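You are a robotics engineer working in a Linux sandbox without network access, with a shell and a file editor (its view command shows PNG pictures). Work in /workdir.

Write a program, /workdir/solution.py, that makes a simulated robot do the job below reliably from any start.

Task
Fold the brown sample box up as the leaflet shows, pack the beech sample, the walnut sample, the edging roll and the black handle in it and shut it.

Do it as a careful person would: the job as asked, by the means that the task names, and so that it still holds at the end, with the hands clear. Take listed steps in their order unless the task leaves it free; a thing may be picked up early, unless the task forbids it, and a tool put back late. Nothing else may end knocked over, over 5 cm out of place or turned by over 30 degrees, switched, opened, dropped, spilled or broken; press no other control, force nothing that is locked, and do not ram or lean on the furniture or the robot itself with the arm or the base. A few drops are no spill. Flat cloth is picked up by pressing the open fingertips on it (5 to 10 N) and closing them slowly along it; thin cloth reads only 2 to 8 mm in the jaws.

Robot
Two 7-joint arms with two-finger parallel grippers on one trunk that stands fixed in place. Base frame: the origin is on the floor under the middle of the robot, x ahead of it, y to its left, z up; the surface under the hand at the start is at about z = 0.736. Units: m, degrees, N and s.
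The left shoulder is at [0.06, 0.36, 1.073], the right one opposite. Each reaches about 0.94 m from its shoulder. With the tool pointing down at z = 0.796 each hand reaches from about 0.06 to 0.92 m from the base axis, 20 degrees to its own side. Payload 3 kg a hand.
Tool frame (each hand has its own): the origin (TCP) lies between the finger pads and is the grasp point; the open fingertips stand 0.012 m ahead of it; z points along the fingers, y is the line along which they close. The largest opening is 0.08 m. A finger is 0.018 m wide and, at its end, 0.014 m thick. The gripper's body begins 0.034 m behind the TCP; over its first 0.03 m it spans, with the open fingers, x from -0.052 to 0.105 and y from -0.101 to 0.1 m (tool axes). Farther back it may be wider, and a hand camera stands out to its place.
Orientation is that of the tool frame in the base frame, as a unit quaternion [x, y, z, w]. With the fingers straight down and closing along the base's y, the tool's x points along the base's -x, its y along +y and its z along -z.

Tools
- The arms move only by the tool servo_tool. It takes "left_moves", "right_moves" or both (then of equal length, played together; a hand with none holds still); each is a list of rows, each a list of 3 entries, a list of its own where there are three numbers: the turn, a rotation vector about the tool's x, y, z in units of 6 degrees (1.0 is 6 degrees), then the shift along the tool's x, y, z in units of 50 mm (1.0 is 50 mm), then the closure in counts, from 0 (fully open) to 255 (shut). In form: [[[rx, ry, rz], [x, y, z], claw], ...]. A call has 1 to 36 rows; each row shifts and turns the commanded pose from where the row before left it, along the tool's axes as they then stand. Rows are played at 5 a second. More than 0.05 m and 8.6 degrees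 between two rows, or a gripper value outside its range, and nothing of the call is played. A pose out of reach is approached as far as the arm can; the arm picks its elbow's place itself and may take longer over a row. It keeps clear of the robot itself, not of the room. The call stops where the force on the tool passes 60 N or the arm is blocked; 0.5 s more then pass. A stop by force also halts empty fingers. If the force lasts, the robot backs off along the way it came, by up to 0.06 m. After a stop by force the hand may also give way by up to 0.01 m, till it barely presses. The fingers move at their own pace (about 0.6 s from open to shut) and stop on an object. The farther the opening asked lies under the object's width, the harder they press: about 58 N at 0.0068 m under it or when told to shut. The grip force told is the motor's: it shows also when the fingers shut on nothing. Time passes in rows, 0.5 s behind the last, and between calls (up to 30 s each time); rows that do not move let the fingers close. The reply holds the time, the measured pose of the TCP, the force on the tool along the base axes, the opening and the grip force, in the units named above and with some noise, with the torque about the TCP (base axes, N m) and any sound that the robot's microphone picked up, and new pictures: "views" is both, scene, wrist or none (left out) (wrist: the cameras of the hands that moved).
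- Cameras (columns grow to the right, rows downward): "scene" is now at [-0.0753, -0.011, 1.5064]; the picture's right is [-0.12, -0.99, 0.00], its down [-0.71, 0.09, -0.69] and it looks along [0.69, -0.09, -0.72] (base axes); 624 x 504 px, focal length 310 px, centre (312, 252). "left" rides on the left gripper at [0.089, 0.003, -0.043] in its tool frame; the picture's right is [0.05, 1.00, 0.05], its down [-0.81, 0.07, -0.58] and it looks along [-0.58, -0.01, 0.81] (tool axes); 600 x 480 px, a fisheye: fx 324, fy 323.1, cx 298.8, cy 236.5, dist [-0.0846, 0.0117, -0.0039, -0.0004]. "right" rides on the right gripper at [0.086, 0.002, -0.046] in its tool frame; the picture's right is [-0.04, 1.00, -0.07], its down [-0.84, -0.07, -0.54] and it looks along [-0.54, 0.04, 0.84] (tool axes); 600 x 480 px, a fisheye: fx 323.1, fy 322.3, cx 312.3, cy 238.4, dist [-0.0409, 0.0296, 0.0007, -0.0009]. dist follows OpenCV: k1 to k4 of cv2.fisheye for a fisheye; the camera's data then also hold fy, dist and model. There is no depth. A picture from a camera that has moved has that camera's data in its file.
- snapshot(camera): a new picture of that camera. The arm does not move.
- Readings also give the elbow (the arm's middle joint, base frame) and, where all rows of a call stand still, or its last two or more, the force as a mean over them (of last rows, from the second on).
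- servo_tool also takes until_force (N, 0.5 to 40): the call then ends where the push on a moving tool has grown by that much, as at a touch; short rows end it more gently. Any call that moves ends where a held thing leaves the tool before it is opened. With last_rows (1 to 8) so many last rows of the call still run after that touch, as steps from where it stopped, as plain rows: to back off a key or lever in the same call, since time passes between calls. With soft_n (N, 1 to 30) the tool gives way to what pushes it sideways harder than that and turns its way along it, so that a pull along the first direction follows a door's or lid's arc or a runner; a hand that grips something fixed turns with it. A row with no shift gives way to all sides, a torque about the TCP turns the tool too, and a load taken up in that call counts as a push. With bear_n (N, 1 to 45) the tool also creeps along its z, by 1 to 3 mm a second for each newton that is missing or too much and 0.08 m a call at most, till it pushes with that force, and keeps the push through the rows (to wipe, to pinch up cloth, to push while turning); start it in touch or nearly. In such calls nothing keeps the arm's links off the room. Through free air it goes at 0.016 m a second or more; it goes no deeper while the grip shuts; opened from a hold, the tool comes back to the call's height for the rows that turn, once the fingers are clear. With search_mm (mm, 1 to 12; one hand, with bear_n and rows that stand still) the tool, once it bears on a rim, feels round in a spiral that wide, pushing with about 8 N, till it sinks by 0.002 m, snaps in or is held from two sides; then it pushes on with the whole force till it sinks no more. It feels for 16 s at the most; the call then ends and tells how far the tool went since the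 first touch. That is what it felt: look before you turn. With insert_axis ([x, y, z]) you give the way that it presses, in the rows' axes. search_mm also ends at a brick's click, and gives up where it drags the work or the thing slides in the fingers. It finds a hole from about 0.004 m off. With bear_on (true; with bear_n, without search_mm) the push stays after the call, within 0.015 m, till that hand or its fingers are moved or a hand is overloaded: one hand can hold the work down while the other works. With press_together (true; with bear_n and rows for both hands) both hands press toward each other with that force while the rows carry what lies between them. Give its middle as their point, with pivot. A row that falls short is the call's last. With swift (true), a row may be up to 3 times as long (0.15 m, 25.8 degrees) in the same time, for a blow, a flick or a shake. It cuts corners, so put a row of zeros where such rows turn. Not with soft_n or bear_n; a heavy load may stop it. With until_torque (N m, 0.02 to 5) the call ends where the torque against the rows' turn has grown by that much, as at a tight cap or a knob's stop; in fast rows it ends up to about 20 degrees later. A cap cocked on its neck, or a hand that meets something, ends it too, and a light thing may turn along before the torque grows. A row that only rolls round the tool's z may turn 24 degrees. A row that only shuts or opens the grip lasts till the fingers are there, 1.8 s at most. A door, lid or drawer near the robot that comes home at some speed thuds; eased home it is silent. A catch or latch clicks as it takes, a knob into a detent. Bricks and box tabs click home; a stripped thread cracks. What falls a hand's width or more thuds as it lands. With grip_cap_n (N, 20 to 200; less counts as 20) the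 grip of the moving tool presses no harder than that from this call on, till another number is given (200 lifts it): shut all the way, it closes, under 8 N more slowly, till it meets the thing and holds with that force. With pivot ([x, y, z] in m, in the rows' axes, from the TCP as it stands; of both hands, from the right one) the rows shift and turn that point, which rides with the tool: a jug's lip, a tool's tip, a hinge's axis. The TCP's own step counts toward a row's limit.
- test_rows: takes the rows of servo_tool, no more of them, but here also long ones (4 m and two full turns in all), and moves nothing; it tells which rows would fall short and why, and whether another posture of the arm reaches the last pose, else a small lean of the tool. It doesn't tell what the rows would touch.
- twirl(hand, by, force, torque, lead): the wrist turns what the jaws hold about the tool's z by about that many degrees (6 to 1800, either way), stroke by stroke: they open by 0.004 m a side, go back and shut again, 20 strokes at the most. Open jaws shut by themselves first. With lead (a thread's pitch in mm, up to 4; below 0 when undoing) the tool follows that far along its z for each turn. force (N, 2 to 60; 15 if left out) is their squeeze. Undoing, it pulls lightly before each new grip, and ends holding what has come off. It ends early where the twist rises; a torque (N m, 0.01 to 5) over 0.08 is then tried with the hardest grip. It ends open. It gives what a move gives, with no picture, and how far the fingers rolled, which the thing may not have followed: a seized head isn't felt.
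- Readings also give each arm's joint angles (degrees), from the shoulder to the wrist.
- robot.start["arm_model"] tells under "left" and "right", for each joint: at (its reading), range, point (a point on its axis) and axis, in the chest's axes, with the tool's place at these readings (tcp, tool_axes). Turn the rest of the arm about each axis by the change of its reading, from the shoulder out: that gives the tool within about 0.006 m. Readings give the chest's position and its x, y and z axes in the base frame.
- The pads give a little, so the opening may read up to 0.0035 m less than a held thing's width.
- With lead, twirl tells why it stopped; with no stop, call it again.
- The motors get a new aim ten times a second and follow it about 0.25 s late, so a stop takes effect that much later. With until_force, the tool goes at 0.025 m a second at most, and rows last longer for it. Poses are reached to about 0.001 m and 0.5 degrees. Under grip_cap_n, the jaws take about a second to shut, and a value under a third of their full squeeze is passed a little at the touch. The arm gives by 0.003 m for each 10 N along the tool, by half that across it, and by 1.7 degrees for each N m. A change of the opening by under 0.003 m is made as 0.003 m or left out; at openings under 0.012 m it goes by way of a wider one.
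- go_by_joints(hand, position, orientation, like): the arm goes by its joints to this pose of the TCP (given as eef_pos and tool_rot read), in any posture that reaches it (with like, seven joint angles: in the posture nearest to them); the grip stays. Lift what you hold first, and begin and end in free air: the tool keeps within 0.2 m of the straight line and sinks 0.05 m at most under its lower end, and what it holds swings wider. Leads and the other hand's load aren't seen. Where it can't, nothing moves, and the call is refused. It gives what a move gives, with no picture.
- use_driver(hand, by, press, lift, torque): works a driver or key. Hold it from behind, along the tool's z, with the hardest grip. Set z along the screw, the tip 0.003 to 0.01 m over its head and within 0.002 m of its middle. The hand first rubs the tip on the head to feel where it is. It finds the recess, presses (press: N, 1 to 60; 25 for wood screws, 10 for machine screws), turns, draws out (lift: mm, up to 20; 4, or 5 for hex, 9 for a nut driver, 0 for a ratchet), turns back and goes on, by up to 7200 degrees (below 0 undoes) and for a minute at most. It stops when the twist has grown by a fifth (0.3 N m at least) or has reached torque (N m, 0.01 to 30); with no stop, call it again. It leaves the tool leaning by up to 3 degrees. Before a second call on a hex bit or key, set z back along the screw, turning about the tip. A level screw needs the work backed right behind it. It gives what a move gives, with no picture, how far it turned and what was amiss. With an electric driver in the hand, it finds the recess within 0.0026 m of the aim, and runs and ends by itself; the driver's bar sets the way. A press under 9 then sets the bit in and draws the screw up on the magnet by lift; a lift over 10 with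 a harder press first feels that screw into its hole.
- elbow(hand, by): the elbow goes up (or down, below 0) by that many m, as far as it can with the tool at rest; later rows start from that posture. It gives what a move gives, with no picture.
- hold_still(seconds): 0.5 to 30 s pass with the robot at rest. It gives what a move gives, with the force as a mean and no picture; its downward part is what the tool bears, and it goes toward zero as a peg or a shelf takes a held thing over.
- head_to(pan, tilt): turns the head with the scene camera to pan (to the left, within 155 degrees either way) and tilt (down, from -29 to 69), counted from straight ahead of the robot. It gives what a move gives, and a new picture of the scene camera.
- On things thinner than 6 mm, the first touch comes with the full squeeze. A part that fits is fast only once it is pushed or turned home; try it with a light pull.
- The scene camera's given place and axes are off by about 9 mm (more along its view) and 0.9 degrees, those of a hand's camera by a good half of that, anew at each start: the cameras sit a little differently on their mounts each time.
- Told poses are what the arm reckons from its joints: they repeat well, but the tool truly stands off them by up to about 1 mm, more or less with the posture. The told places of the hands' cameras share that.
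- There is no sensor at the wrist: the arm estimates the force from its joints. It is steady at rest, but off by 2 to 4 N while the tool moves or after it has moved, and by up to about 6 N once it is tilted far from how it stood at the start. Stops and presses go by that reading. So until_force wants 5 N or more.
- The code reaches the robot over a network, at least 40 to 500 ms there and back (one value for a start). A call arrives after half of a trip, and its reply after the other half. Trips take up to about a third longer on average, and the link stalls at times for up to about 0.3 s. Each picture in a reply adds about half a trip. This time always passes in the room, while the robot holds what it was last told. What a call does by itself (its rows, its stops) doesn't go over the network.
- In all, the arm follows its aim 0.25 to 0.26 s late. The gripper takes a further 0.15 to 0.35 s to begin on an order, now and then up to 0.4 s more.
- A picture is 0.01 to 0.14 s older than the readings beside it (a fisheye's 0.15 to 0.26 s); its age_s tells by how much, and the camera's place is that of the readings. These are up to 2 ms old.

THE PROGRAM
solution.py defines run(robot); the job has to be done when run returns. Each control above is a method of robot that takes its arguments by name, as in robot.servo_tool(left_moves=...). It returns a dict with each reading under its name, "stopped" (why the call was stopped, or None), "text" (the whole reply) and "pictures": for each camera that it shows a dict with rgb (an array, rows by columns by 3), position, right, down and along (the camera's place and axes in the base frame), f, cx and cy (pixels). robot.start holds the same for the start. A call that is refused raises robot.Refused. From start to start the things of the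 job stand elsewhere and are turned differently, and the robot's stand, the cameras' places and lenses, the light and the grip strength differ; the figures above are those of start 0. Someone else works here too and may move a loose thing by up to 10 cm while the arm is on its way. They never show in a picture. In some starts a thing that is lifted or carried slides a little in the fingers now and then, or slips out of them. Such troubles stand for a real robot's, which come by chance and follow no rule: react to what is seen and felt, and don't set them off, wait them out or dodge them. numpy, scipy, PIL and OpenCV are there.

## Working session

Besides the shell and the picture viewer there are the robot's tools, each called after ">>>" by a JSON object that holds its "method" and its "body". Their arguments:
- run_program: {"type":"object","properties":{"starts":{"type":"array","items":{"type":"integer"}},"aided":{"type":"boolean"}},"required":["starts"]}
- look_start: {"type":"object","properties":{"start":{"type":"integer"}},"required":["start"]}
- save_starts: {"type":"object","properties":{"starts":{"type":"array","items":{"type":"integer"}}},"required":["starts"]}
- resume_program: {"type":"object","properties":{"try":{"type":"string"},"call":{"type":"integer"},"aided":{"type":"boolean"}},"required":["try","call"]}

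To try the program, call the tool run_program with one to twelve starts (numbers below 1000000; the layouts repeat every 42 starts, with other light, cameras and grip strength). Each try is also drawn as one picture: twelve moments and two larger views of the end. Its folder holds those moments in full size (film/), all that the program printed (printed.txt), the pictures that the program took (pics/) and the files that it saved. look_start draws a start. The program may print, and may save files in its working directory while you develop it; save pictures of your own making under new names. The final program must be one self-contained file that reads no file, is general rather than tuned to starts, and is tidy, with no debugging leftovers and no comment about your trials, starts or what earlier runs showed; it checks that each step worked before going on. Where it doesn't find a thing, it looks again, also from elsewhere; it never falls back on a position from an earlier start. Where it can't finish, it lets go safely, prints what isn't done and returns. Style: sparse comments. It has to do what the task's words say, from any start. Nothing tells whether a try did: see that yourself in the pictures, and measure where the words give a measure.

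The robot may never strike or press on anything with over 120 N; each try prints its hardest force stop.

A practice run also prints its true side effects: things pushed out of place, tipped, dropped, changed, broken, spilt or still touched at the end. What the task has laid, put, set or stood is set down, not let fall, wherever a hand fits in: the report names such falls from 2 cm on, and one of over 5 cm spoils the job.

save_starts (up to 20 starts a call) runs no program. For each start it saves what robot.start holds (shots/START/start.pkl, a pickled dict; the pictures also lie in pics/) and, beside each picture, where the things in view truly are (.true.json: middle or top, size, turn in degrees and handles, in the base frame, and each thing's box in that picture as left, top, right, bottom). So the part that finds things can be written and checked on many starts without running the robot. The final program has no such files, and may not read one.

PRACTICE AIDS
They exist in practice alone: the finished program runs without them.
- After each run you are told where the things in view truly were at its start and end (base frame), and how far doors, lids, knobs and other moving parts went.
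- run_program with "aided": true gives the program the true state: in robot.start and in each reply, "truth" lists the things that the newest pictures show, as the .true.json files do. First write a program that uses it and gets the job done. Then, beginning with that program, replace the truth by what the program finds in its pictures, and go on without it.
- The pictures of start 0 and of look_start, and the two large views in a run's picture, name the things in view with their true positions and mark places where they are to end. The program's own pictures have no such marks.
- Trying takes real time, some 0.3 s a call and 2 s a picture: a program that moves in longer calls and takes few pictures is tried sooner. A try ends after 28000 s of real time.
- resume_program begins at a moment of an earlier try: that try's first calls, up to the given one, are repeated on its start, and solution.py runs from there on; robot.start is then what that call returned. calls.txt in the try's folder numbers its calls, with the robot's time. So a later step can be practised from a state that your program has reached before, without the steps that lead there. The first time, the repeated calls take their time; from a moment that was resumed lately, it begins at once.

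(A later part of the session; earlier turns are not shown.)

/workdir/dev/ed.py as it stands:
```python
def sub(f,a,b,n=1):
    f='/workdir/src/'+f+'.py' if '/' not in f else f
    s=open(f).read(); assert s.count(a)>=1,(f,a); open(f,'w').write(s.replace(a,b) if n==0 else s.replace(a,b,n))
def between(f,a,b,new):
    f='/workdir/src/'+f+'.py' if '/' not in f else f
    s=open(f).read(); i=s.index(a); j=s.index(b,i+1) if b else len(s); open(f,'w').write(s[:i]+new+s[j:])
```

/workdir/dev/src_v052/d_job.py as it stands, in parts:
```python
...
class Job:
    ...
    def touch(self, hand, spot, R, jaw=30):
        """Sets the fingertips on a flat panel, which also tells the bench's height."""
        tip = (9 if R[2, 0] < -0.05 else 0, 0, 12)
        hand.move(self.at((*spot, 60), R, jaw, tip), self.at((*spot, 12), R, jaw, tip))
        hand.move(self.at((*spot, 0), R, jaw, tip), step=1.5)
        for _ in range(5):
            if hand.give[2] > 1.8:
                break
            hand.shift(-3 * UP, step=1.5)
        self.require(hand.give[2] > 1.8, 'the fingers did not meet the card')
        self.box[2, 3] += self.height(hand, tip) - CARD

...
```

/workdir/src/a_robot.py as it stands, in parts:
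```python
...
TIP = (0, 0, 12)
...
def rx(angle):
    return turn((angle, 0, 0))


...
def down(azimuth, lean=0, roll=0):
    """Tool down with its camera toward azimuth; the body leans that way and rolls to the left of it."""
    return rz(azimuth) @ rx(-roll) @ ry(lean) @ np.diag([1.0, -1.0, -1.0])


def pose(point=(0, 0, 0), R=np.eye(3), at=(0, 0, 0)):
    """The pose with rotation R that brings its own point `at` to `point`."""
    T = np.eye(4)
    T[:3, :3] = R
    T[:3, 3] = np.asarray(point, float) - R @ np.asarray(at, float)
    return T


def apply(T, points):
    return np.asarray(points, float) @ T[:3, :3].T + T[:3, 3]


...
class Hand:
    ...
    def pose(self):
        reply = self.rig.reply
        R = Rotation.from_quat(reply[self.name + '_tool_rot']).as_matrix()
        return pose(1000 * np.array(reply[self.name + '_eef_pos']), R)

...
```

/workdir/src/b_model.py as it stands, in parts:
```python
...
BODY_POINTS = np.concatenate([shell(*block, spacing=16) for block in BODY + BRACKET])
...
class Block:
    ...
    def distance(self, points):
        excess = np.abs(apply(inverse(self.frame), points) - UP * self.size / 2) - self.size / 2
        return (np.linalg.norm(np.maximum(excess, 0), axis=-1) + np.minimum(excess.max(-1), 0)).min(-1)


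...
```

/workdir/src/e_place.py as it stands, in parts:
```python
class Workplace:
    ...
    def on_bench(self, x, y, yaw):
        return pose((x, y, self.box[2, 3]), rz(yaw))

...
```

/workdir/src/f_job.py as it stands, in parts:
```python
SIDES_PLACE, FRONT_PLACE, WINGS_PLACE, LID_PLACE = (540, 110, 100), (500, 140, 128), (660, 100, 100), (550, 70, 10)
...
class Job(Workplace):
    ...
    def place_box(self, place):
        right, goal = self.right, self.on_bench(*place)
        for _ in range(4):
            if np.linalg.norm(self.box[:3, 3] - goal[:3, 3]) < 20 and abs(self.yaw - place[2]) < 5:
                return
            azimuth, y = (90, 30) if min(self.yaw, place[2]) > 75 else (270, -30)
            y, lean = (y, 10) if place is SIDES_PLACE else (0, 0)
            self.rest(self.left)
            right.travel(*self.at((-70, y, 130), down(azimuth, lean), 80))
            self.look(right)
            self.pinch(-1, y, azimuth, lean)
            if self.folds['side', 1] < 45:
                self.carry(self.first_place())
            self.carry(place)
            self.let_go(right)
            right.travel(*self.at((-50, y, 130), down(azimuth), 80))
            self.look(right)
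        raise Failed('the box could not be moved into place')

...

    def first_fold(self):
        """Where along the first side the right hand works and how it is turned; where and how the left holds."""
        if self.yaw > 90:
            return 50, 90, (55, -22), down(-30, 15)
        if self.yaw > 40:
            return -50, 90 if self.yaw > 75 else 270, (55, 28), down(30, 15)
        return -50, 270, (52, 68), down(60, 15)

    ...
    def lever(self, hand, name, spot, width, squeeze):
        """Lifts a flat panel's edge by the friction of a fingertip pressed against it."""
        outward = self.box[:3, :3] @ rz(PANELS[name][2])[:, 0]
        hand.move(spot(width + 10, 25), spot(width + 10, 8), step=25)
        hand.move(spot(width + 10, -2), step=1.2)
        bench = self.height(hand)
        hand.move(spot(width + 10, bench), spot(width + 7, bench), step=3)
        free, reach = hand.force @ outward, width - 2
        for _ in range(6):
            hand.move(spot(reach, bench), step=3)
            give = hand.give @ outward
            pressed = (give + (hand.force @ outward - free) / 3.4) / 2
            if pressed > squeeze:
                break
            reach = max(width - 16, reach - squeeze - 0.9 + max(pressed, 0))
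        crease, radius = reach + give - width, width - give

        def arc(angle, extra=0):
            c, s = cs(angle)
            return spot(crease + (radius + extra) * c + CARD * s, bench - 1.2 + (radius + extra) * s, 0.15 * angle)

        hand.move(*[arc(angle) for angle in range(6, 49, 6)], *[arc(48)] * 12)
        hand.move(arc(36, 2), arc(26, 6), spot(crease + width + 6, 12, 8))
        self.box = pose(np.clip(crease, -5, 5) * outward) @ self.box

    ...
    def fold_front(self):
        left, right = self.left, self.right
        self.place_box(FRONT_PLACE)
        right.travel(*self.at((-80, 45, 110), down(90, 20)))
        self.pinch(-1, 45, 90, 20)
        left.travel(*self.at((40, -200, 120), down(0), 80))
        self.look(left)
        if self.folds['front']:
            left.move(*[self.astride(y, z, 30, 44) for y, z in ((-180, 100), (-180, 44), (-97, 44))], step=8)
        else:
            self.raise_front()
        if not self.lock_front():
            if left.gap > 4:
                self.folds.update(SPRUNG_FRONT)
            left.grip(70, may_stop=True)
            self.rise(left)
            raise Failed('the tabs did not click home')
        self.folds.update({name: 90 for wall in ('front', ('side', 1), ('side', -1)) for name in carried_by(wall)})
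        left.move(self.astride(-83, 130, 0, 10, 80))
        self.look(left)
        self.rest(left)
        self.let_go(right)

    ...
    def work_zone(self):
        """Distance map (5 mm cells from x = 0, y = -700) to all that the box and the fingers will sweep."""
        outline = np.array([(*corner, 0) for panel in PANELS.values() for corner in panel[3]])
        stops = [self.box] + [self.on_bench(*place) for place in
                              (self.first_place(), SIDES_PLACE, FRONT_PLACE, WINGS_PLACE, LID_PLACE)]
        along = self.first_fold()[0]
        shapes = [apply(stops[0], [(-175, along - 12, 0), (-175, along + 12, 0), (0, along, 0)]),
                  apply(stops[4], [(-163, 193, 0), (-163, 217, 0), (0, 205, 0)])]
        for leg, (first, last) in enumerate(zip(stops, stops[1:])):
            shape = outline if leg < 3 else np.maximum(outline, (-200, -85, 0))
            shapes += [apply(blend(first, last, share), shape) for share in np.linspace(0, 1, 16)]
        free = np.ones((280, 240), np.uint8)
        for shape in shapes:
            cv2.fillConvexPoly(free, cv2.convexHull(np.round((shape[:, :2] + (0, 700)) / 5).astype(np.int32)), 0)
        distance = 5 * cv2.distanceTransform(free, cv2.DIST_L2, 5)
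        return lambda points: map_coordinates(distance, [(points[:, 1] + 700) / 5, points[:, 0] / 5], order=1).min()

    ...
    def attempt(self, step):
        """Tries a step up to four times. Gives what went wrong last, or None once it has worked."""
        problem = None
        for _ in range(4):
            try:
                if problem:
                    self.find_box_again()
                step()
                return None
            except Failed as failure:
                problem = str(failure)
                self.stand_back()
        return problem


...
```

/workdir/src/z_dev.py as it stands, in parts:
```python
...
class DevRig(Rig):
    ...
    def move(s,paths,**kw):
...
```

>>> {"method": "run_program", "body": {"starts": [125,127,131,132,133,136,137,138,142,145], "aided": true}}

```text
start 125: the program ran to its end; ended at 1054 s after 629 calls; force stops 0; side effects: none; picture: runs/078_start125/film.png
truly, at the start (base frame, m): brown sample box middle [0.633, 0.256, 0.744], turned 23.0 degrees; beech sample middle [0.586, 0.042, 0.752], turned -174.0 degrees; brown sample box inside top [0.632, 0.257, 0.746], turned 23.0 degrees; walnut sample middle [0.787, 0.012, 0.752], turned -89.0 degrees; edging roll middle [0.642, -0.089, 0.752], turned 82.0 degrees; black handle middle [0.696, -0.008, 0.749], turned 46.0 degrees; brown sample box left back ear middle [0.49, 0.309, 0.744], turned to 0.0 degrees (shut 90.0, open 0.0); brown sample box left side middle [0.531, 0.212, 0.744], turned to 0.0 degrees (shut 90.0, open 0.0); brown sample box left front ear middle [0.573, 0.113, 0.744], turned to -0.0 degrees (shut 90.0, open 0.0); brown sample box left lid wing middle [0.458, 0.41, 0.744], turned to 0.0 degrees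 (shut 90.0, open 0.0); brown sample box back wall middle [0.591, 0.353, 0.744], turned to -0.0 degrees (shut 90.0, open 0.0); brown sample box lid middle [0.552, 0.446, 0.744], turned to 0.0 degrees (shut 90.0, open 0.0); brown sample box front wall middle [0.675, 0.158, 0.744], turned to -0.0 degrees (shut 90.0, open 0.0); brown sample box inner wall middle [0.696, 0.107, 0.744], turned to 0.0 degrees (shut 90.0, open 0.0); brown sample box wall top middle [0.686, 0.132, 0.744], turned to -0.0 degrees (shut 90.0, open 0.0); aerial coupler middle [0.544, -0.394, 0.761], turned -85.0 degrees
truly, at the end (base frame, m): brown sample box middle [0.545, 0.066, 0.744], turned 10.0 degrees; aerial coupler middle [0.544, -0.394, 0.761], turned -85.0 degrees; large grommet cover middle [0.615, -0.401, 0.76], turned -85.0 degrees; large grommet middle [0.7, -0.394, 0.757], turned -85.0 degrees
truly, parts that move: brown sample box left back ear turns from 90 (shut) to 0 (open) degrees: 0 at the start, -62.3 to 154.8 on the way, 89.4 at the end; brown sample box left side turns from 90 (shut) to 0 (open) degrees: 0 at the start, 0 to 155.8 on the way, 90.1 at the end; brown sample box left front ear turns from 90 (shut) to 0 (open) degrees: -0 at the start, -62.3 to 149.8 on the way, 89.6 at the end; brown sample box left lid wing turns from 90 (shut) to 0 (open) degrees: 0 at the start, 0 to 156.1 on the way, 91.5 at the end; brown sample box back wall turns from 90 (shut) to 0 (open) degrees: -0 at the start, -0.3 to 90.5 on the way, 87.3 at the end; brown sample box lid turns from 90 (shut) to 0 (open) degrees: 0 at the start, -0.8 to 91.7 on the way, 91.7 at the end; brown sample box front wall turns from 90 (shut) to 0 (open) degrees: -0 at the start, -0 to 90.9 on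 the way, 89.4 at the end; brown sample box inner wall turns from 90 (shut) to 0 (open) degrees: 0 at the start, 0 to 109.9 on the way, 88.1 at the end

start 127: the program ran to its end; ended at 1150 s after 687 calls; force stops 0; side effects: none; picture: runs/078_start127/film.png
truly, at the start (base frame, m): brown sample box middle [0.561, 0.126, 0.74], turned 78.0 degrees; beech sample middle [0.806, 0.046, 0.748], turned 2.0 degrees; brown sample box inside top [0.56, 0.127, 0.741], turned 78.0 degrees; walnut sample middle [0.561, -0.17, 0.748], turned 31.0 degrees; edging roll middle [0.692, -0.074, 0.749], turned -14.0 degrees; black handle middle [0.825, -0.092, 0.744], turned -87.0 degrees; brown sample box right side middle [0.584, 0.235, 0.74], turned to 0.0 degrees (shut 90.0, open 0.0); brown sample box right front ear middle [0.689, 0.213, 0.74], turned to -0.0 degrees (shut 90.0, open 0.0); brown sample box right back ear middle [0.48, 0.256, 0.74], turned to 0.0 degrees (shut 90.0, open 0.0); brown sample box front wall middle [0.665, 0.105, 0.74], turned to -0.0 degrees (shut 90.0, open 0.0); brown sample box back wall middle [0.457, 0.148, 0.74], turned to -0.0 degrees (shut 90.0, open 0.0); brown sample box wall top middle [0.693, 0.099, 0.74], turned to -0.0 degrees (shut 90.0, open 0.0); brown sample box inner wall middle [0.72, 0.094, 0.74], turned to -0.0 degrees (shut 90.0, open 0.0); brown sample box left side middle [0.539, 0.017, 0.74], turned to 0.0 degrees (shut 90.0, open 0.0); brown sample box left front ear middle [0.644, -0.004, 0.74], turned to -0.0 degrees (shut 90.0, open 0.0); brown sample box right lid wing middle [0.375, 0.268, 0.74], turned to 0.0 degrees (shut 90.0, open 0.0)
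truly, at the end (base frame, m): brown sample box middle [0.548, 0.066, 0.74], turned 10.0 degrees; beech sample middle [0.526, 0.104, 0.751], turned 14.0 degrees; walnut sample middle [0.563, 0.04, 0.751], turned 26.0 degrees; edging roll middle [0.595, 0.097, 0.752], turned -17.0 degrees; black handle middle [0.495, 0.035, 0.747], turned 92.0 degrees; aerial coupler middle [0.554, -0.499, 0.757], turned -89.0 degrees; large grommet cover middle [0.624, -0.51, 0.756], turned -89.0 degrees; large grommet middle [0.709, -0.509, 0.753], turned -89.0 degrees
truly, parts that move: brown sample box right side turns from 90 (shut) to 0 (open) degrees: 0 at the start, 0 to 154.9 on the way, 90.8 at the end; brown sample box right front ear turns from 90 (shut) to 0 (open) degrees: -0 at the start, -59.4 to 147.5 on the way, 89.6 at the end; brown sample box right back ear turns from 90 (shut) to 0 (open) degrees: 0 at the start, -59.3 to 154.9 on the way, 89.5 at the end; brown sample box front wall turns from 90 (shut) to 0 (open) degrees: -0 at the start, -0 to 90.9 on the way, 89.4 at the end; brown sample box back wall turns from 90 (shut) to 0 (open) degrees: -0 at the start, -1.9 to 90.6 on the way, 87.4 at the end; brown sample box wall top turns from 90 (shut) to 0 (open) degrees: -0 at the start, -0 to 98 on the way, 92.1 at the end; brown sample box inner wall turns from 90 (shut) to 0 (open) degrees: -0 at the start, -0 to 109.3 on the way, 87.1 at the end; brown sample box left side turns from 90 (shut) to 0 (open) degrees: 0 at the start, 0 to 154.7 on the way, 89.6 at the end

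start 131: the program ran to its end; ended at 1036 s after 533 calls; force stops 0; side effects: none; picture: runs/078_start131/film.png
truly, at the start (base frame, m): brown sample box middle [0.589, 0.085, 0.745], turned 146.0 degrees; beech sample middle [0.687, -0.238, 0.753], turned 99.0 degrees; brown sample box inside top [0.589, 0.084, 0.747], turned 146.0 degrees; walnut sample middle [0.804, -0.152, 0.753], turned -75.0 degrees; edging roll middle [0.631, -0.322, 0.754], turned -63.0 degrees; black handle middle [0.743, -0.37, 0.75], turned 132.0 degrees; brown sample box right side middle [0.498, 0.148, 0.745], turned to 0.0 degrees (shut 90.0, open 0.0); brown sample box back wall middle [0.529, -0.003, 0.745], turned to -0.0 degrees (shut 90.0, open 0.0); brown sample box right back ear middle [0.438, 0.06, 0.745], turned to 0.0 degrees (shut 90.0, open 0.0); brown sample box lid flap middle [0.418, -0.166, 0.745], turned to 0.0 degrees (shut 90.0, open 0.0); brown sample box front wall middle [0.65, 0.173, 0.745], turned to -0.0 degrees (shut 90.0, open 0.0); brown sample box right front ear middle [0.559, 0.236, 0.745], turned to -0.0 degrees (shut 90.0, open 0.0); brown sample box left side middle [0.681, 0.022, 0.745], turned to 0.0 degrees (shut 90.0, open 0.0); brown sample box wall top middle [0.665, 0.196, 0.745], turned to -0.0 degrees (shut 90.0, open 0.0); brown sample box left back ear middle [0.621, -0.065, 0.745], turned to 0.0 degrees (shut 90.0, open 0.0); brown sample box inner wall middle [0.681, 0.218, 0.745], turned to 0.0 degrees (shut 90.0, open 0.0)
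truly, at the end (base frame, m): brown sample box middle [0.544, 0.065, 0.745], turned 10.0 degrees; brown sample box inside top [0.544, 0.067, 0.747], turned 10.0 degrees; aerial coupler middle [0.522, -0.567, 0.762], turned -95.0 degrees; large grommet cover middle [0.591, -0.585, 0.761], turned -95.0 degrees; large grommet middle [0.675, -0.592, 0.758], turned -95.0 degrees
truly, parts that move: brown sample box right side turns from 90 (shut) to 0 (open) degrees: 0 at the start, 0 to 152.6 on the way, 90.3 at the end; brown sample box back wall turns from 90 (shut) to 0 (open) degrees: -0 at the start, -1.9 to 90.5 on the way, 87.3 at the end; brown sample box right back ear turns from 90 (shut) to 0 (open) degrees: 0 at the start, -51.4 to 154.9 on the way, 89.4 at the end; brown sample box lid flap turns from 90 (shut) to 0 (open) degrees: 0 at the start, 0 to 105.1 on the way, 88 at the end; brown sample box front wall turns from 90 (shut) to 0 (open) degrees: -0 at the start, -4.9 to 90.9 on the way, 89.4 at the end; brown sample box right front ear turns from 90 (shut) to 0 (open) degrees: -0 at the start, -51.4 to 148 on the way, 89.6 at the end; brown sample box left side turns from 90 (shut) to 0 (open) degrees: 0 at the start, 0 to 152.5 on the way, 89.7 at the end; brown sample box wall top turns from 90 (shut) to 0 (open) degrees: -0 at the start, -2 to 98 on the way, 90.3 at the end

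start 132: the program ran to its end; ended at 1004 s after 553 calls; force stops 0; side effects: none; picture: runs/078_start132/film.png
truly, at the start (base frame, m): brown sample box middle [0.676, 0.177, 0.738], turned 33.0 degrees; beech sample middle [0.817, -0.293, 0.745], turned 107.0 degrees; brown sample box inside top [0.675, 0.178, 0.74], turned 33.0 degrees; walnut sample middle [0.562, -0.114, 0.745], turned 150.0 degrees; edging roll middle [0.767, -0.17, 0.747], turned 13.0 degrees; black handle middle [0.481, -0.233, 0.743], turned -88.0 degrees; brown sample box back wall middle [0.618, 0.266, 0.738], turned to -0.0 degrees (shut 90.0, open 0.0); brown sample box left side middle [0.583, 0.116, 0.738], turned to 0.0 degrees (shut 90.0, open 0.0); brown sample box left back ear middle [0.525, 0.205, 0.738], turned to 0.0 degrees (shut 90.0, open 0.0); brown sample box lid middle [0.563, 0.351, 0.738], turned to 0.0 degrees (shut 90.0, open 0.0); brown sample box left lid wing middle [0.477, 0.298, 0.738], turned to 0.0 degrees (shut 90.0, open 0.0); brown sample box front wall middle [0.734, 0.088, 0.738], turned to -0.0 degrees (shut 90.0, open 0.0); brown sample box left front ear middle [0.642, 0.026, 0.738], turned to -0.0 degrees (shut 90.0, open 0.0); brown sample box right side middle [0.769, 0.238, 0.738], turned to 0.0 degrees (shut 90.0, open 0.0); brown sample box right back ear middle [0.711, 0.326, 0.738], turned to 0.0 degrees (shut 90.0, open 0.0); brown sample box wall top middle [0.749, 0.064, 0.738], turned to -0.0 degrees (shut 90.0, open 0.0)
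truly, at the end (base frame, m): brown sample box middle [0.543, 0.065, 0.738], turned 10.0 degrees; aerial coupler middle [0.476, -0.541, 0.756], turned -96.0 degrees; large grommet cover middle [0.545, -0.561, 0.755], turned -96.0 degrees; large grommet middle [0.629, -0.57, 0.752], turned -96.0 degrees
truly, parts that move: brown sample box back wall turns from 90 (shut) to 0 (open) degrees: -0 at the start, -1.9 to 90.5 on the way, 87.4 at the end; brown sample box left side turns from 90 (shut) to 0 (open) degrees: 0 at the start, 0 to 155.1 on the way, 89.6 at the end; brown sample box left back ear turns from 90 (shut) to 0 (open) degrees: 0 at the start, -60.1 to 153.5 on the way, 89.4 at the end; brown sample box lid turns from 90 (shut) to 0 (open) degrees: 0 at the start, -0.8 to 91.8 on the way, 91.8 at the end; brown sample box left lid wing turns from 90 (shut) to 0 (open) degrees: 0 at the start, 0 to 156.3 on the way, 92.2 at the end; brown sample box front wall turns from 90 (shut) to 0 (open) degrees: -0 at the start, -0 to 91 on the way, 89.4 at the end; brown sample box left front ear turns from 90 (shut) to 0 (open) degrees: -0 at the start, -60.1 to 148.8 on the way, 89.6 at the end; brown sample box right side turns from 90 (shut) to 0 (open) degrees: 0 at the start, 0 to 153.3 on the way, 90.3 at the end

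start 133: the program ran to its end; ended at 1024 s after 530 calls; force stops 0; side effects: none; picture: runs/078_start133/film.png
truly, at the start (base frame, m): brown sample box middle [0.569, 0.203, 0.751], turned 99.0 degrees; beech sample middle [0.769, -0.117, 0.759], turned -88.0 degrees; brown sample box inside top [0.567, 0.203, 0.752], turned 99.0 degrees; walnut sample middle [0.618, -0.124, 0.759], turned -23.0 degrees; edging roll middle [0.514, -0.207, 0.759], turned 138.0 degrees; black handle middle [0.734, -0.243, 0.756], turned 36.0 degrees; brown sample box back wall middle [0.464, 0.186, 0.751], turned to -0.0 degrees (shut 90.0, open 0.0); brown sample box left back ear middle [0.482, 0.077, 0.751], turned to 0.0 degrees (shut 90.0, open 0.0); brown sample box left side middle [0.587, 0.093, 0.751], turned to 0.0 degrees (shut 90.0, open 0.0); brown sample box lid middle [0.364, 0.17, 0.751], turned to 0.0 degrees (shut 90.0, open 0.0); brown sample box right back ear middle [0.446, 0.296, 0.751], turned to 0.0 degrees (shut 90.0, open 0.0); brown sample box left lid wing middle [0.377, 0.07, 0.751], turned to 0.0 degrees (shut 90.0, open 0.0); brown sample box right side middle [0.551, 0.313, 0.751], turned to 0.0 degrees (shut 90.0, open 0.0); brown sample box front wall middle [0.674, 0.22, 0.751], turned to -0.0 degrees (shut 90.0, open 0.0); brown sample box right lid wing middle [0.345, 0.269, 0.751], turned to 0.0 degrees (shut 90.0, open 0.0); brown sample box left front ear middle [0.693, 0.111, 0.751], turned to -0.0 degrees (shut 90.0, open 0.0)
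truly, at the end (base frame, m): aerial coupler middle [0.444, -0.504, 0.768], turned -97.0 degrees; large grommet cover middle [0.512, -0.524, 0.767], turned -97.0 degrees; large grommet middle [0.596, -0.533, 0.764], turned -97.0 degrees
truly, parts that move: brown sample box back wall turns from 90 (shut) to 0 (open) degrees: -0 at the start, -2 to 90.6 on the way, 87.3 at the end; brown sample box left back ear turns from 90 (shut) to 0 (open) degrees: 0 at the start, -59.9 to 154.3 on the way, 89.4 at the end; brown sample box left side turns from 90 (shut) to 0 (open) degrees: 0 at the start, 0 to 155.1 on the way, 90.1 at the end; brown sample box lid turns from 90 (shut) to 0 (open) degrees: 0 at the start, -0.8 to 91.5 on the way, 91.5 at the end; brown sample box right back ear turns from 90 (shut) to 0 (open) degrees: 0 at the start, -44.6 to 154 on the way, 89.4 at the end; brown sample box left lid wing turns from 90 (shut) to 0 (open) degrees: 0 at the start, 0 to 156.9 on the way, 92.8 at the end; brown sample box right side turns from 90 (shut) to 0 (open) degrees: 0 at the start, 0 to 150.7 on the way, 89.9 at the end; brown sample box front wall turns from 90 (shut) to 0 (open) degrees: -0 at the start, -0 to 90.8 on the way, 89.4 at the end

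start 136: the program ran to its end; ended at 1116 s after 586 calls; force stops 1, the hardest at 60 N; side effects: none; picture: runs/078_start136/film.png
truly, at the start (base frame, m): brown sample box middle [0.609, 0.01, 0.744], turned -3.0 degrees; beech sample middle [0.834, -0.131, 0.751], turned 177.0 degrees; brown sample box inside top [0.609, 0.011, 0.746], turned -3.0 degrees; walnut sample middle [0.712, -0.248, 0.751], turned 11.0 degrees; edging roll middle [0.826, -0.275, 0.752], turned -170.0 degrees; black handle middle [0.582, -0.337, 0.749], turned 31.0 degrees; brown sample box left back ear middle [0.504, 0.121, 0.744], turned to 0.0 degrees (shut 90.0, open 0.0); brown sample box left side middle [0.498, 0.016, 0.744], turned to 0.0 degrees (shut 90.0, open 0.0); brown sample box back wall middle [0.615, 0.116, 0.744], turned to -0.0 degrees (shut 90.0, open 0.0); brown sample box left lid wing middle [0.52, 0.225, 0.744], turned to 0.0 degrees (shut 90.0, open 0.0); brown sample box left front ear middle [0.493, -0.092, 0.744], turned to -0.0 degrees (shut 90.0, open 0.0); brown sample box lid middle [0.621, 0.217, 0.744], turned to 0.0 degrees (shut 90.0, open 0.0); brown sample box front wall middle [0.604, -0.097, 0.744], turned to -0.0 degrees (shut 90.0, open 0.0); brown sample box wall top middle [0.602, -0.124, 0.744], turned to -0.0 degrees (shut 90.0, open 0.0); brown sample box right back ear middle [0.726, 0.109, 0.744], turned to 0.0 degrees (shut 90.0, open 0.0); brown sample box right side middle [0.72, 0.004, 0.744], turned to 0.0 degrees (shut 90.0, open 0.0)
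truly, at the end (base frame, m): brown sample box middle [0.544, 0.066, 0.744], turned 10.0 degrees; brown sample box inside top [0.544, 0.067, 0.746], turned 10.0 degrees; aerial coupler middle [0.579, -0.578, 0.761], turned -85.0 degrees; large grommet cover middle [0.65, -0.584, 0.76], turned -85.0 degrees; large grommet middle [0.734, -0.576, 0.757], turned -85.0 degrees
truly, parts that move: brown sample box left back ear turns from 90 (shut) to 0 (open) degrees: 0 at the start, -55.1 to 152.7 on the way, 89.4 at the end; brown sample box left side turns from 90 (shut) to 0 (open) degrees: 0 at the start, 0 to 153.6 on the way, 89.9 at the end; brown sample box back wall turns from 90 (shut) to 0 (open) degrees: -0 at the start, -2 to 90.5 on the way, 87.4 at the end; brown sample box left lid wing turns from 90 (shut) to 0 (open) degrees: 0 at the start, 0 to 156.9 on the way, 92.7 at the end; brown sample box left front ear turns from 90 (shut) to 0 (open) degrees: -0 at the start, -55.1 to 148.4 on the way, 89.6 at the end; brown sample box lid turns from 90 (shut) to 0 (open) degrees: 0 at the start, -0.8 to 91.8 on the way, 91.8 at the end; brown sample box front wall turns from 90 (shut) to 0 (open) degrees: -0 at the start, -0.1 to 91 on the way, 89.4 at the end; brown sample box wall top turns from 90 (shut) to 0 (open) degrees: -0 at the start, -0 to 97.8 on the way, 90.1 at the end

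start 137: the program ran to its end; ended at 987 s after 576 calls; force stops 0; side effects: none; picture: runs/078_start137/film.png
truly, at the start (base frame, m): brown sample box middle [0.554, 0.13, 0.743], turned 43.0 degrees; beech sample middle [0.719, -0.056, 0.751], turned 120.0 degrees; brown sample box inside top [0.553, 0.131, 0.745], turned 43.0 degrees; walnut sample middle [0.72, -0.28, 0.751], turned 1.0 degrees; edging roll middle [0.508, -0.219, 0.751], turned -124.0 degrees; black handle middle [0.536, -0.102, 0.748], turned 155.0 degrees; brown sample box right side middle [0.635, 0.205, 0.743], turned to 0.0 degrees (shut 90.0, open 0.0); brown sample box right back ear middle [0.563, 0.283, 0.743], turned to 0.0 degrees (shut 90.0, open 0.0); brown sample box back wall middle [0.482, 0.207, 0.743], turned to -0.0 degrees (shut 90.0, open 0.0); brown sample box right front ear middle [0.709, 0.127, 0.743], turned to -0.0 degrees (shut 90.0, open 0.0); brown sample box right lid wing middle [0.484, 0.352, 0.743], turned to 0.0 degrees (shut 90.0, open 0.0); brown sample box front wall middle [0.627, 0.052, 0.743], turned to -0.0 degrees (shut 90.0, open 0.0); brown sample box wall top middle [0.646, 0.031, 0.743], turned to -0.0 degrees (shut 90.0, open 0.0); brown sample box lid middle [0.413, 0.281, 0.743], turned to 0.0 degrees (shut 90.0, open 0.0); brown sample box inner wall middle [0.664, 0.011, 0.743], turned to 0.0 degrees (shut 90.0, open 0.0); brown sample box left side middle [0.473, 0.054, 0.743], turned to 0.0 degrees (shut 90.0, open 0.0)
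truly, at the end (base frame, m): brown sample box middle [0.546, 0.066, 0.743], turned 10.0 degrees; black handle middle [0.503, 0.039, 0.751], turned 106.0 degrees; aerial coupler middle [0.594, -0.509, 0.761], turned -86.0 degrees; large grommet cover middle [0.665, -0.515, 0.76], turned -86.0 degrees; large grommet middle [0.75, -0.508, 0.757], turned -86.0 degrees
truly, parts that move: brown sample box right side turns from 90 (shut) to 0 (open) degrees: 0 at the start, 0 to 151.5 on the way, 89.9 at the end; brown sample box right back ear turns from 90 (shut) to 0 (open) degrees: 0 at the start, -47.6 to 154.1 on the way, 89.4 at the end; brown sample box back wall turns from 90 (shut) to 0 (open) degrees: -0 at the start, -2 to 90.5 on the way, 87.3 at the end; brown sample box right front ear turns from 90 (shut) to 0 (open) degrees: -0 at the start, -47.6 to 147 on the way, 89.6 at the end; brown sample box right lid wing turns from 90 (shut) to 0 (open) degrees: 0 at the start, 0 to 155.8 on the way, 91.8 at the end; brown sample box front wall turns from 90 (shut) to 0 (open) degrees: -0 at the start, -0.3 to 90.9 on the way, 89.4 at the end; brown sample box wall top turns from 90 (shut) to 0 (open) degrees: -0 at the start, -0 to 97.1 on the way, 90.5 at the end; brown sample box lid turns from 90 (shut) to 0 (open) degrees: 0 at the start, -0.8 to 91.2 on the way, 91.2 at the end

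start 138: the program ran to its end; ended at 1032 s after 631 calls; force stops 1, the hardest at 60 N; side effects: none; picture: runs/078_start138/film.png
truly, at the start (base frame, m): brown sample box middle [0.607, 0.144, 0.739], turned 42.0 degrees; beech sample middle [0.77, -0.007, 0.747], turned 13.0 degrees; brown sample box inside top [0.606, 0.146, 0.74], turned 42.0 degrees; walnut sample middle [0.608, -0.181, 0.747], turned -31.0 degrees; edging roll middle [0.564, -0.061, 0.747], turned 0.0 degrees; black handle middle [0.77, -0.16, 0.743], turned -38.0 degrees; brown sample box right back ear middle [0.617, 0.297, 0.739], turned to 0.0 degrees (shut 90.0, open 0.0); brown sample box back wall middle [0.535, 0.223, 0.739], turned to -0.0 degrees (shut 90.0, open 0.0); brown sample box right side middle [0.689, 0.219, 0.739], turned to 0.0 degrees (shut 90.0, open 0.0); brown sample box right lid wing middle [0.539, 0.368, 0.739], turned to 0.0 degrees (shut 90.0, open 0.0); brown sample box lid middle [0.467, 0.297, 0.739], turned to 0.0 degrees (shut 90.0, open 0.0); brown sample box left back ear middle [0.454, 0.147, 0.739], turned to 0.0 degrees (shut 90.0, open 0.0); brown sample box left side middle [0.525, 0.069, 0.739], turned to 0.0 degrees (shut 90.0, open 0.0); brown sample box left lid wing middle [0.39, 0.231, 0.739], turned to 0.0 degrees (shut 90.0, open 0.0); aerial coupler middle [0.55, -0.493, 0.756], turned -91.0 degrees; brown sample box right front ear middle [0.761, 0.14, 0.739], turned to -0.0 degrees (shut 90.0, open 0.0)
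truly, at the end (base frame, m): brown sample box middle [0.547, 0.067, 0.739], turned 10.0 degrees; aerial coupler middle [0.55, -0.493, 0.756], turned -91.0 degrees; large grommet cover middle [0.62, -0.506, 0.755], turned -91.0 degrees; large grommet middle [0.705, -0.508, 0.752], turned -91.0 degrees
truly, parts that move: brown sample box right back ear turns from 90 (shut) to 0 (open) degrees: 0 at the start, -63.7 to 155.3 on the way, 89.4 at the end; brown sample box back wall turns from 90 (shut) to 0 (open) degrees: -0 at the start, -1.9 to 90.5 on the way, 87.3 at the end; brown sample box right side turns from 90 (shut) to 0 (open) degrees: 0 at the start, 0 to 156.2 on the way, 90.3 at the end; brown sample box right lid wing turns from 90 (shut) to 0 (open) degrees: 0 at the start, 0 to 156.5 on the way, 92.2 at the end; brown sample box lid turns from 90 (shut) to 0 (open) degrees: 0 at the start, -0.8 to 91.2 on the way, 91.2 at the end; brown sample box left back ear turns from 90 (shut) to 0 (open) degrees: 0 at the start, -57.1 to 153.1 on the way, 89.4 at the end; brown sample box left side turns from 90 (shut) to 0 (open) degrees: 0 at the start, 0 to 154.2 on the way, 90.3 at the end; brown sample box left lid wing turns from 90 (shut) to 0 (open) degrees: 0 at the start, 0 to 157 on the way, 92.5 at the end

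start 142: the program ran to its end; ended at 934 s after 551 calls; force stops 0; side effects: none; picture: runs/078_start142/film.png
truly, at the start (base frame, m): brown sample box middle [0.492, 0.124, 0.749], turned 27.0 degrees; beech sample middle [0.697, 0.025, 0.756], turned 32.0 degrees; brown sample box inside top [0.491, 0.125, 0.75], turned 27.0 degrees; walnut sample middle [0.664, -0.277, 0.756], turned -54.0 degrees; edging roll middle [0.606, -0.137, 0.757], turned -47.0 degrees; black handle middle [0.756, -0.198, 0.753], turned 3.0 degrees; brown sample box right side middle [0.591, 0.174, 0.749], turned to 0.0 degrees (shut 90.0, open 0.0); brown sample box right front ear middle [0.64, 0.079, 0.749], turned to -0.0 degrees (shut 90.0, open 0.0); brown sample box right back ear middle [0.542, 0.268, 0.749], turned to 0.0 degrees (shut 90.0, open 0.0); brown sample box front wall middle [0.54, 0.029, 0.749], turned to -0.0 degrees (shut 90.0, open 0.0); brown sample box back wall middle [0.443, 0.218, 0.749], turned to -0.0 degrees (shut 90.0, open 0.0); brown sample box wall top middle [0.553, 0.004, 0.749], turned to -0.0 degrees (shut 90.0, open 0.0); leaflet middle [0.873, 0.24, 0.88], turned -78.0 degrees; brown sample box inner wall middle [0.566, -0.02, 0.749], turned to 0.0 degrees (shut 90.0, open 0.0); brown sample box right lid wing middle [0.485, 0.357, 0.749], turned to 0.0 degrees (shut 90.0, open 0.0); brown sample box left side middle [0.393, 0.073, 0.749], turned to 0.0 degrees (shut 90.0, open 0.0)
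truly, at the end (base frame, m): brown sample box middle [0.549, 0.066, 0.749], turned 10.0 degrees; brown sample box inside top [0.548, 0.067, 0.75], turned 10.0 degrees; aerial coupler middle [0.573, -0.556, 0.766], turned -84.0 degrees; large grommet cover middle [0.644, -0.56, 0.765], turned -84.0 degrees; large grommet middle [0.728, -0.551, 0.762], turned -84.0 degrees
truly, parts that move: brown sample box right side turns from 90 (shut) to 0 (open) degrees: 0 at the start, 0 to 153.9 on the way, 90.2 at the end; brown sample box right front ear turns from 90 (shut) to 0 (open) degrees: -0 at the start, -56.2 to 149.6 on the way, 89.6 at the end; brown sample box right back ear turns from 90 (shut) to 0 (open) degrees: 0 at the start, -56.1 to 154.5 on the way, 89.4 at the end; brown sample box front wall turns from 90 (shut) to 0 (open) degrees: -0 at the start, -0 to 90.9 on the way, 89.4 at the end; brown sample box back wall turns from 90 (shut) to 0 (open) degrees: -0 at the start, -2 to 90.5 on the way, 87.4 at the end; brown sample box wall top turns from 90 (shut) to 0 (open) degrees: -0 at the start, -0 to 97.3 on the way, 90.4 at the end; brown sample box inner wall turns from 90 (shut) to 0 (open) degrees: 0 at the start, 0 to 110.4 on the way, 88.8 at the end; brown sample box right lid wing turns from 90 (shut) to 0 (open) degrees: 0 at the start, 0 to 158.1 on the way, 93.4 at the end

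start 145: the program ran to its end; ended at 1108 s after 552 calls; force stops 0; side effects: none; picture: runs/078_start145/film.png
truly, at the start (base frame, m): brown sample box middle [0.599, 0.091, 0.749], turned 109.0 degrees; beech sample middle [0.752, -0.269, 0.757], turned 11.0 degrees; brown sample box inside top [0.597, 0.091, 0.75], turned 109.0 degrees; walnut sample middle [0.795, -0.032, 0.757], turned 20.0 degrees; edging roll middle [0.572, -0.17, 0.756], turned -101.0 degrees; black handle middle [0.736, -0.164, 0.753], turned 45.0 degrees; brown sample box right front ear middle [0.665, 0.231, 0.749], turned to -0.0 degrees (shut 90.0, open 0.0); brown sample box right side middle [0.563, 0.197, 0.749], turned to 0.0 degrees (shut 90.0, open 0.0); brown sample box left lid wing middle [0.431, -0.072, 0.749], turned to 0.0 degrees (shut 90.0, open 0.0); aerial coupler middle [0.546, -0.524, 0.766], turned -93.0 degrees; brown sample box left back ear middle [0.534, -0.048, 0.749], turned to 0.0 degrees (shut 90.0, open 0.0); brown sample box front wall middle [0.699, 0.125, 0.749], turned to -0.0 degrees (shut 90.0, open 0.0); brown sample box wall top middle [0.726, 0.134, 0.749], turned to -0.0 degrees (shut 90.0, open 0.0); brown sample box inner wall middle [0.752, 0.143, 0.749], turned to 0.0 degrees (shut 90.0, open 0.0); large grommet cover middle [0.615, -0.539, 0.765], turned -93.0 degrees; brown sample box right back ear middle [0.463, 0.163, 0.749], turned to 0.0 degrees (shut 90.0, open 0.0)
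truly, at the end (base frame, m): brown sample box inside top [0.546, 0.067, 0.75], turned 10.0 degrees; aerial coupler middle [0.546, -0.524, 0.766], turned -93.0 degrees; large grommet cover middle [0.615, -0.539, 0.765], turned -93.0 degrees; large grommet middle [0.7, -0.543, 0.762], turned -93.0 degrees
truly, parts that move: brown sample box right front ear turns from 90 (shut) to 0 (open) degrees: -0 at the start, -53.1 to 150.2 on the way, 89.6 at the end; brown sample box right side turns from 90 (shut) to 0 (open) degrees: 0 at the start, 0 to 153 on the way, 90.8 at the end; brown sample box left lid wing turns from 90 (shut) to 0 (open) degrees: 0 at the start, 0 to 157.4 on the way, 93.1 at the end; brown sample box left back ear turns from 90 (shut) to 0 (open) degrees: 0 at the start, -60.2 to 154.8 on the way, 89.4 at the end; brown sample box front wall turns from 90 (shut) to 0 (open) degrees: -0 at the start, -0 to 90.9 on the way, 89.4 at the end; brown sample box wall top turns from 90 (shut) to 0 (open) degrees: -0 at the start, -0 to 97.8 on the way, 91.5 at the end; brown sample box inner wall turns from 90 (shut) to 0 (open) degrees: 0 at the start, 0 to 109.6 on the way, 87.7 at the end; brown sample box right back ear turns from 90 (shut) to 0 (open) degrees: 0 at the start, -53.1 to 153.6 on the way, 89.5 at the end
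```

```bash
cd /workdir; dev/q 10; grep -h "lock" runs/078*/log.txt
```

```text
== 078_start125: [8 c358 lock 23 top=91.1 ff26.3 grips(6, 334)] 
  ! 473 look err [ 0.2 -4.   0.1] 
  ! 552 clung 14 
== 078_start127: [8 c334 lock 24 top=92.1 ff30.9 grips(6, 309)] 
  ! 475 beech sample not seen 
  ! 475 see beech sample err [11.1 63.8] -1 
  ! 481 beech sample not seen 
  ! 481 see beech sample err [11.1 63.8] -1 
  FAILED 495 the beech sample cannot be reached 
  ! 543 STOP row 5 (right hand): the held thing left the tool; the comma 
  FAILED 543 row 5 (right hand): the held thing left the tool
== 078_start131: [8 c268 lock 24 top=90.4 ff27.8 grips(6, 243)] 
  ! 531 look err [-0.6  5.4  0.1] 
== 078_start132: [8 c292 lock 24 top=90.4 ff30.2] 
== 078_start133: 
  ! 80 look err [ 1.3 -3.4  0.3] [8 c266 lock 24 top=90.0 ff22.0 grips(5, 241)] 
  ! 415 STOP row 6 (right hand): touch 
== 078_start136: [8 c293 lock 24 top=90.2 ff24.9 grips(7, 268)] 
  ! 350 STOP row 1 (left hand): the force on the tool passed its limit a 
  FAILED 350 row 1 (left hand): the force on the tool passed its limit at 60 N (the readings are from after the stop)
== 078_start137: [8 c312 lock 25 top=90.6 ff33.7 grips(7, 286)] 
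== 078_start138: [8 c312 lock 24 top=90.6 ff20.9 grips(7, 287)] 
  ! 367 STOP row 3 (left hand): the force on the tool passed its limit a 
  FAILED 367 row 3 (left hand): the force on the tool passed its limit at 60 N (the readings are from after the stop)
  ! 481 beech sample not seen 
  ! 481 see beech sample err [ 2.9 79.7] 8 
  ! 487 beech sample not seen 
  ! 487 see beech sample err [ 2.9 79.7] 8 
  ! 565 STOP row 6 (right hand): touch 
== 078_start142: [8 c288 lock 24 top=90.4 ff32.2 stand(-5, 252) grips(7, 263)] 
  ! 436 STOP row 6 (right hand): touch 
== 078_start145: [8 c291 lock 23 top=91.6 ff22.5 grips(7, 267)] 
8 the front wall c358 t612 lock 23 top=91.1 ff26.3 grips(6, 334)
8 the front wall c334 t580 lock 24 top=92.1 ff30.9 grips(6, 309)
8 the front wall c268 t538 lock 24 top=90.4 ff27.8 grips(6, 243)
8 the front wall c292 t546 lock 24 top=90.4 ff30.2
8 the front wall c266 t533 lock 24 top=90.0 ff22.0 grips(5, 241)
8 the front wall c293 t579 lock 24 top=90.2 ff24.9 grips(7, 268)
8 the front wall c312 t540 lock 25 top=90.6 ff33.7 grips(7, 286)
8 the front wall c312 t533 lock 24 top=90.6 ff20.9 grips(7, 287)
8 the front wall c288 t504 lock 24 top=90.4 ff32.2 stand(-5, 252) grips(7, 263)
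8 the front wall c291 t600 lock 23 top=91.6 ff22.5 grips(7, 267)
```

```bash
cd /workdir; tail -3 runs/078_start127/log.txt; dev/t 78_127 484 546 140; dev/t 78_136 346 351; dev/t 78_138 362 368; dev/t 78_142 249 256; python3 -c "
from PIL import Image
im=Image.open('runs/078_start127/film.png'); print(im.size); im.thumbnail((1500,1500)); im.save('dev/a.png')"
```

```text
16 e black handle c655 t1082
17 utting the box c687 t1149 lid=90/93
real 1207
484 travel
487 travel
490 travel r:e 0.6 1.0 -0.4
493 travel
496 stand_back snaps t859
497 stand_back snaps t859
498 stand_back snaps t859
499 stand_back
500 rest
501 stand_back
502 rest
503 travel r:e -1.0 0.0 0.3
508 rest r:e 0.3 0.4 -0.0
509 rest
510 travel r:e 0.3 2.2 -0.3
511 settle go_by t888 r:e 0.3 0.0 -0.1
514 pick
517 pick
518 lower
519 pick r:g62.9
520 put l:e 0.9 -0.4 -0.2
521 put
522 put
523 lower
524 release
525 release
526 release
527 rise
528 clear_bench
531 rise
532 rest
533 rest
534 travel
535 view hold_ t922 r:e -0.9 -0.3 -0.1
537 pick
540 pick
541 lower
542 pick r:g46.8
543 put r:g20.5
544 stand_back snaps t932
545 stand_back snaps t932
546 stand_back snaps t932
346 lever
347 lever l:e 0.7 -0.6 1.8 l:F 2 0 8
348 lever l:e 0.5 -0.6 0.0 l:F -3 2 6
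349 lever l:e 1.9 0.1 -0.2 l:F 6 2 6
350 lever l:e 3.2 0.2 0.0 l:F 2 -1 -2 r:F -3 -0 5
351 stand_back snaps t685 l:e 0.0 0.0 0.0
362 hold side-=91 r:e -0.2 -3.4 16.1
363 travel
364 lever
365 lever l:e 0.4 -0.5 2.0 l:F 1 -1 8
366 lever l:e 0.5 0.3 -0.0 l:F 6 8 27
367 lever ear-+=90 l:e 4.2 -0.9 0.5 l:F -1 -0 -0 r:F 0 -2 1
368 stand_back snaps t625 l:e 0.0 0.0 0.0
249 pinch r:g2.8
250 travel l:e 0.2 0.2 -0.2
253 raise_front side-=79 box 1 1 24 y-0 t11 l:e -0.2 -0.8 3.5 l:F 2 5 8
254 raise_front l:e 0.3 0.0 -0.0 l:F 1 1 0
255 raise_front side-=90 front=12 top=6 inner=5 box -0 1 1 y1 t0 r:e 0.2 -0.1 4.7 r:F 1 3 10
256 raise_front ear--=89 front=79 box 2 2 1 y2 t0
(1280, 1000)
```

View /workdir/dev/a.png

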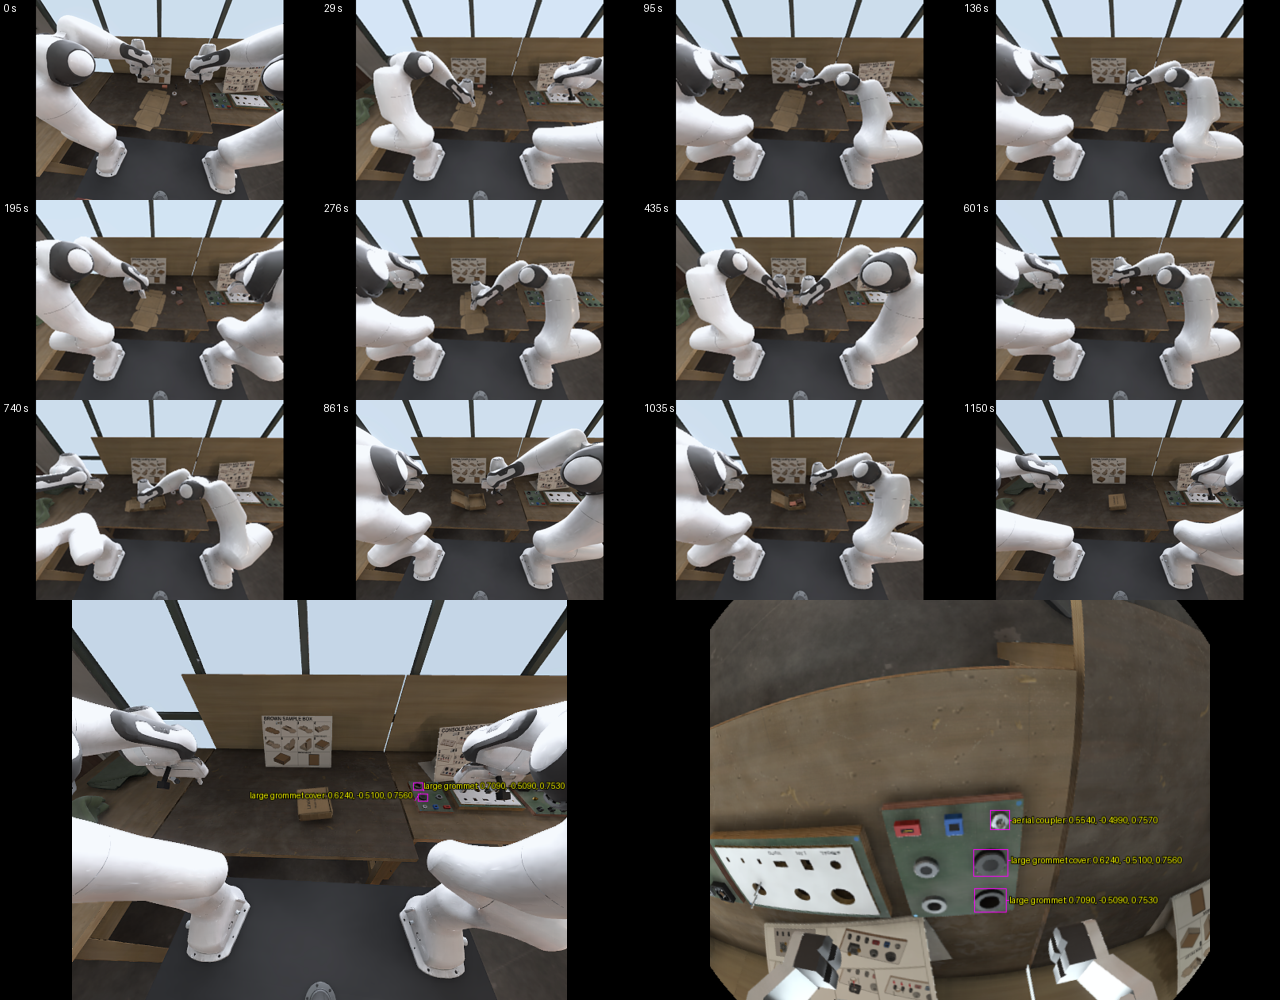

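```bash
cd /workdir; python3 - <<'E'
import sys; sys.path.insert(0,'dev')
from ed import *
sub('f_job',"hand.move(spot(width + 10, bench), spot(width + 7, bench), step=3)","hand.move(spot(width + 10, bench + 0.7), spot(width + 7, bench + 0.7), step=1.5)")
sub('f_job',"hand.move(spot(reach, bench), step=3)","hand.move(spot(reach, bench + 0.6), step=3)")
sub('f_job',"""    def first_fold(self):""",'''    def front_place(self):
        """Where the front wall is folded, drawn back if the left hand would meet the leaflet's stand."""
        x, y, yaw = FRONT_PLACE
        T = self.on_bench(x, y, yaw) @ pose((-18, -209, 13), rx(20) @ down(0), TIP)
        return x - max(0, 15 - self.stand.distance(apply(T, BODY_POINTS))), y, yaw

    def first_fold(self):''')
sub('f_job',"self.place_box(FRONT_PLACE)","self.place_box(self.front_place())")
sub('f_job',"SIDES_PLACE, FRONT_PLACE, WINGS_PLACE, LID_PLACE)]","SIDES_PLACE, self.front_place(), WINGS_PLACE, LID_PLACE)]")
sub('f_job',"up to four times","up to five times")
sub('f_job',"""        for _ in range(4):
            try:""","""        for _ in range(5):
            try:""")
sub('f_job',"except Failed as failure:","except (Failed, ValueError) as failure:")
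E
dev/build "RETRY=True"; python3 - <<'E'
from PIL import Image
import glob
print(glob.glob('/workdir/start0/pics/*')); print([f for f in glob.glob('/workdir/runs/00[1-6]*/pics/*png')][:30])
E
```

```text
['/workdir/start0/pics/000_scene.png', '/workdir/start0/pics/000_left.json', '/workdir/start0/pics/000_left.png', '/workdir/start0/pics/000_scene.json', '/workdir/start0/pics/000_right.png', '/workdir/start0/pics/000_right.json']
['/workdir/runs/006_start0/pics/014_left.png', '/workdir/runs/006_start0/pics/005_right.png', '/workdir/runs/006_start0/pics/000_scene.png', '/workdir/runs/006_start0/pics/000_left.png', '/workdir/runs/006_start0/pics/018_left.png', '/workdir/runs/006_start0/pics/000_right.png', '/workdir/runs/006_start0/pics/002_right.png', '/workdir/runs/006_start0/pics/007_right.png', '/workdir/runs/006_start0/pics/016_left.png', '/workdir/runs/006_start0/pics/010_right.png', '/workdir/runs/004_start0/pics/014_left.png', '/workdir/runs/004_start0/pics/002_left.png', '/workdir/runs/004_start0/pics/012_right.png', '/workdir/runs/004_start0/pics/000_scene.png', '/workdir/runs/004_start0/pics/013_scene.png', '/workdir/runs/004_start0/pics/018_right.png', '/workdir/runs/004_start0/pics/000_left.png', '/workdir/runs/004_start0/pics/004_left.png', '/workdir/runs/004_start0/pics/016_right.png', '/workdir/runs/004_start0/pics/000_right.png', '/workdir/runs/004_start0/pics/007_left.png', '/workdir/runs/004_start0/pics/009_left.png', '/workdir/runs/004_start0/pics/019_scene.png', '/workdir/runs/005_start0/pics/000_scene.png', '/workdir/runs/005_start0/pics/000_left.png', '/workdir/runs/005_start0/pics/000_right.png', '/workdir/runs/005_start0/pics/002_right.png']
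```

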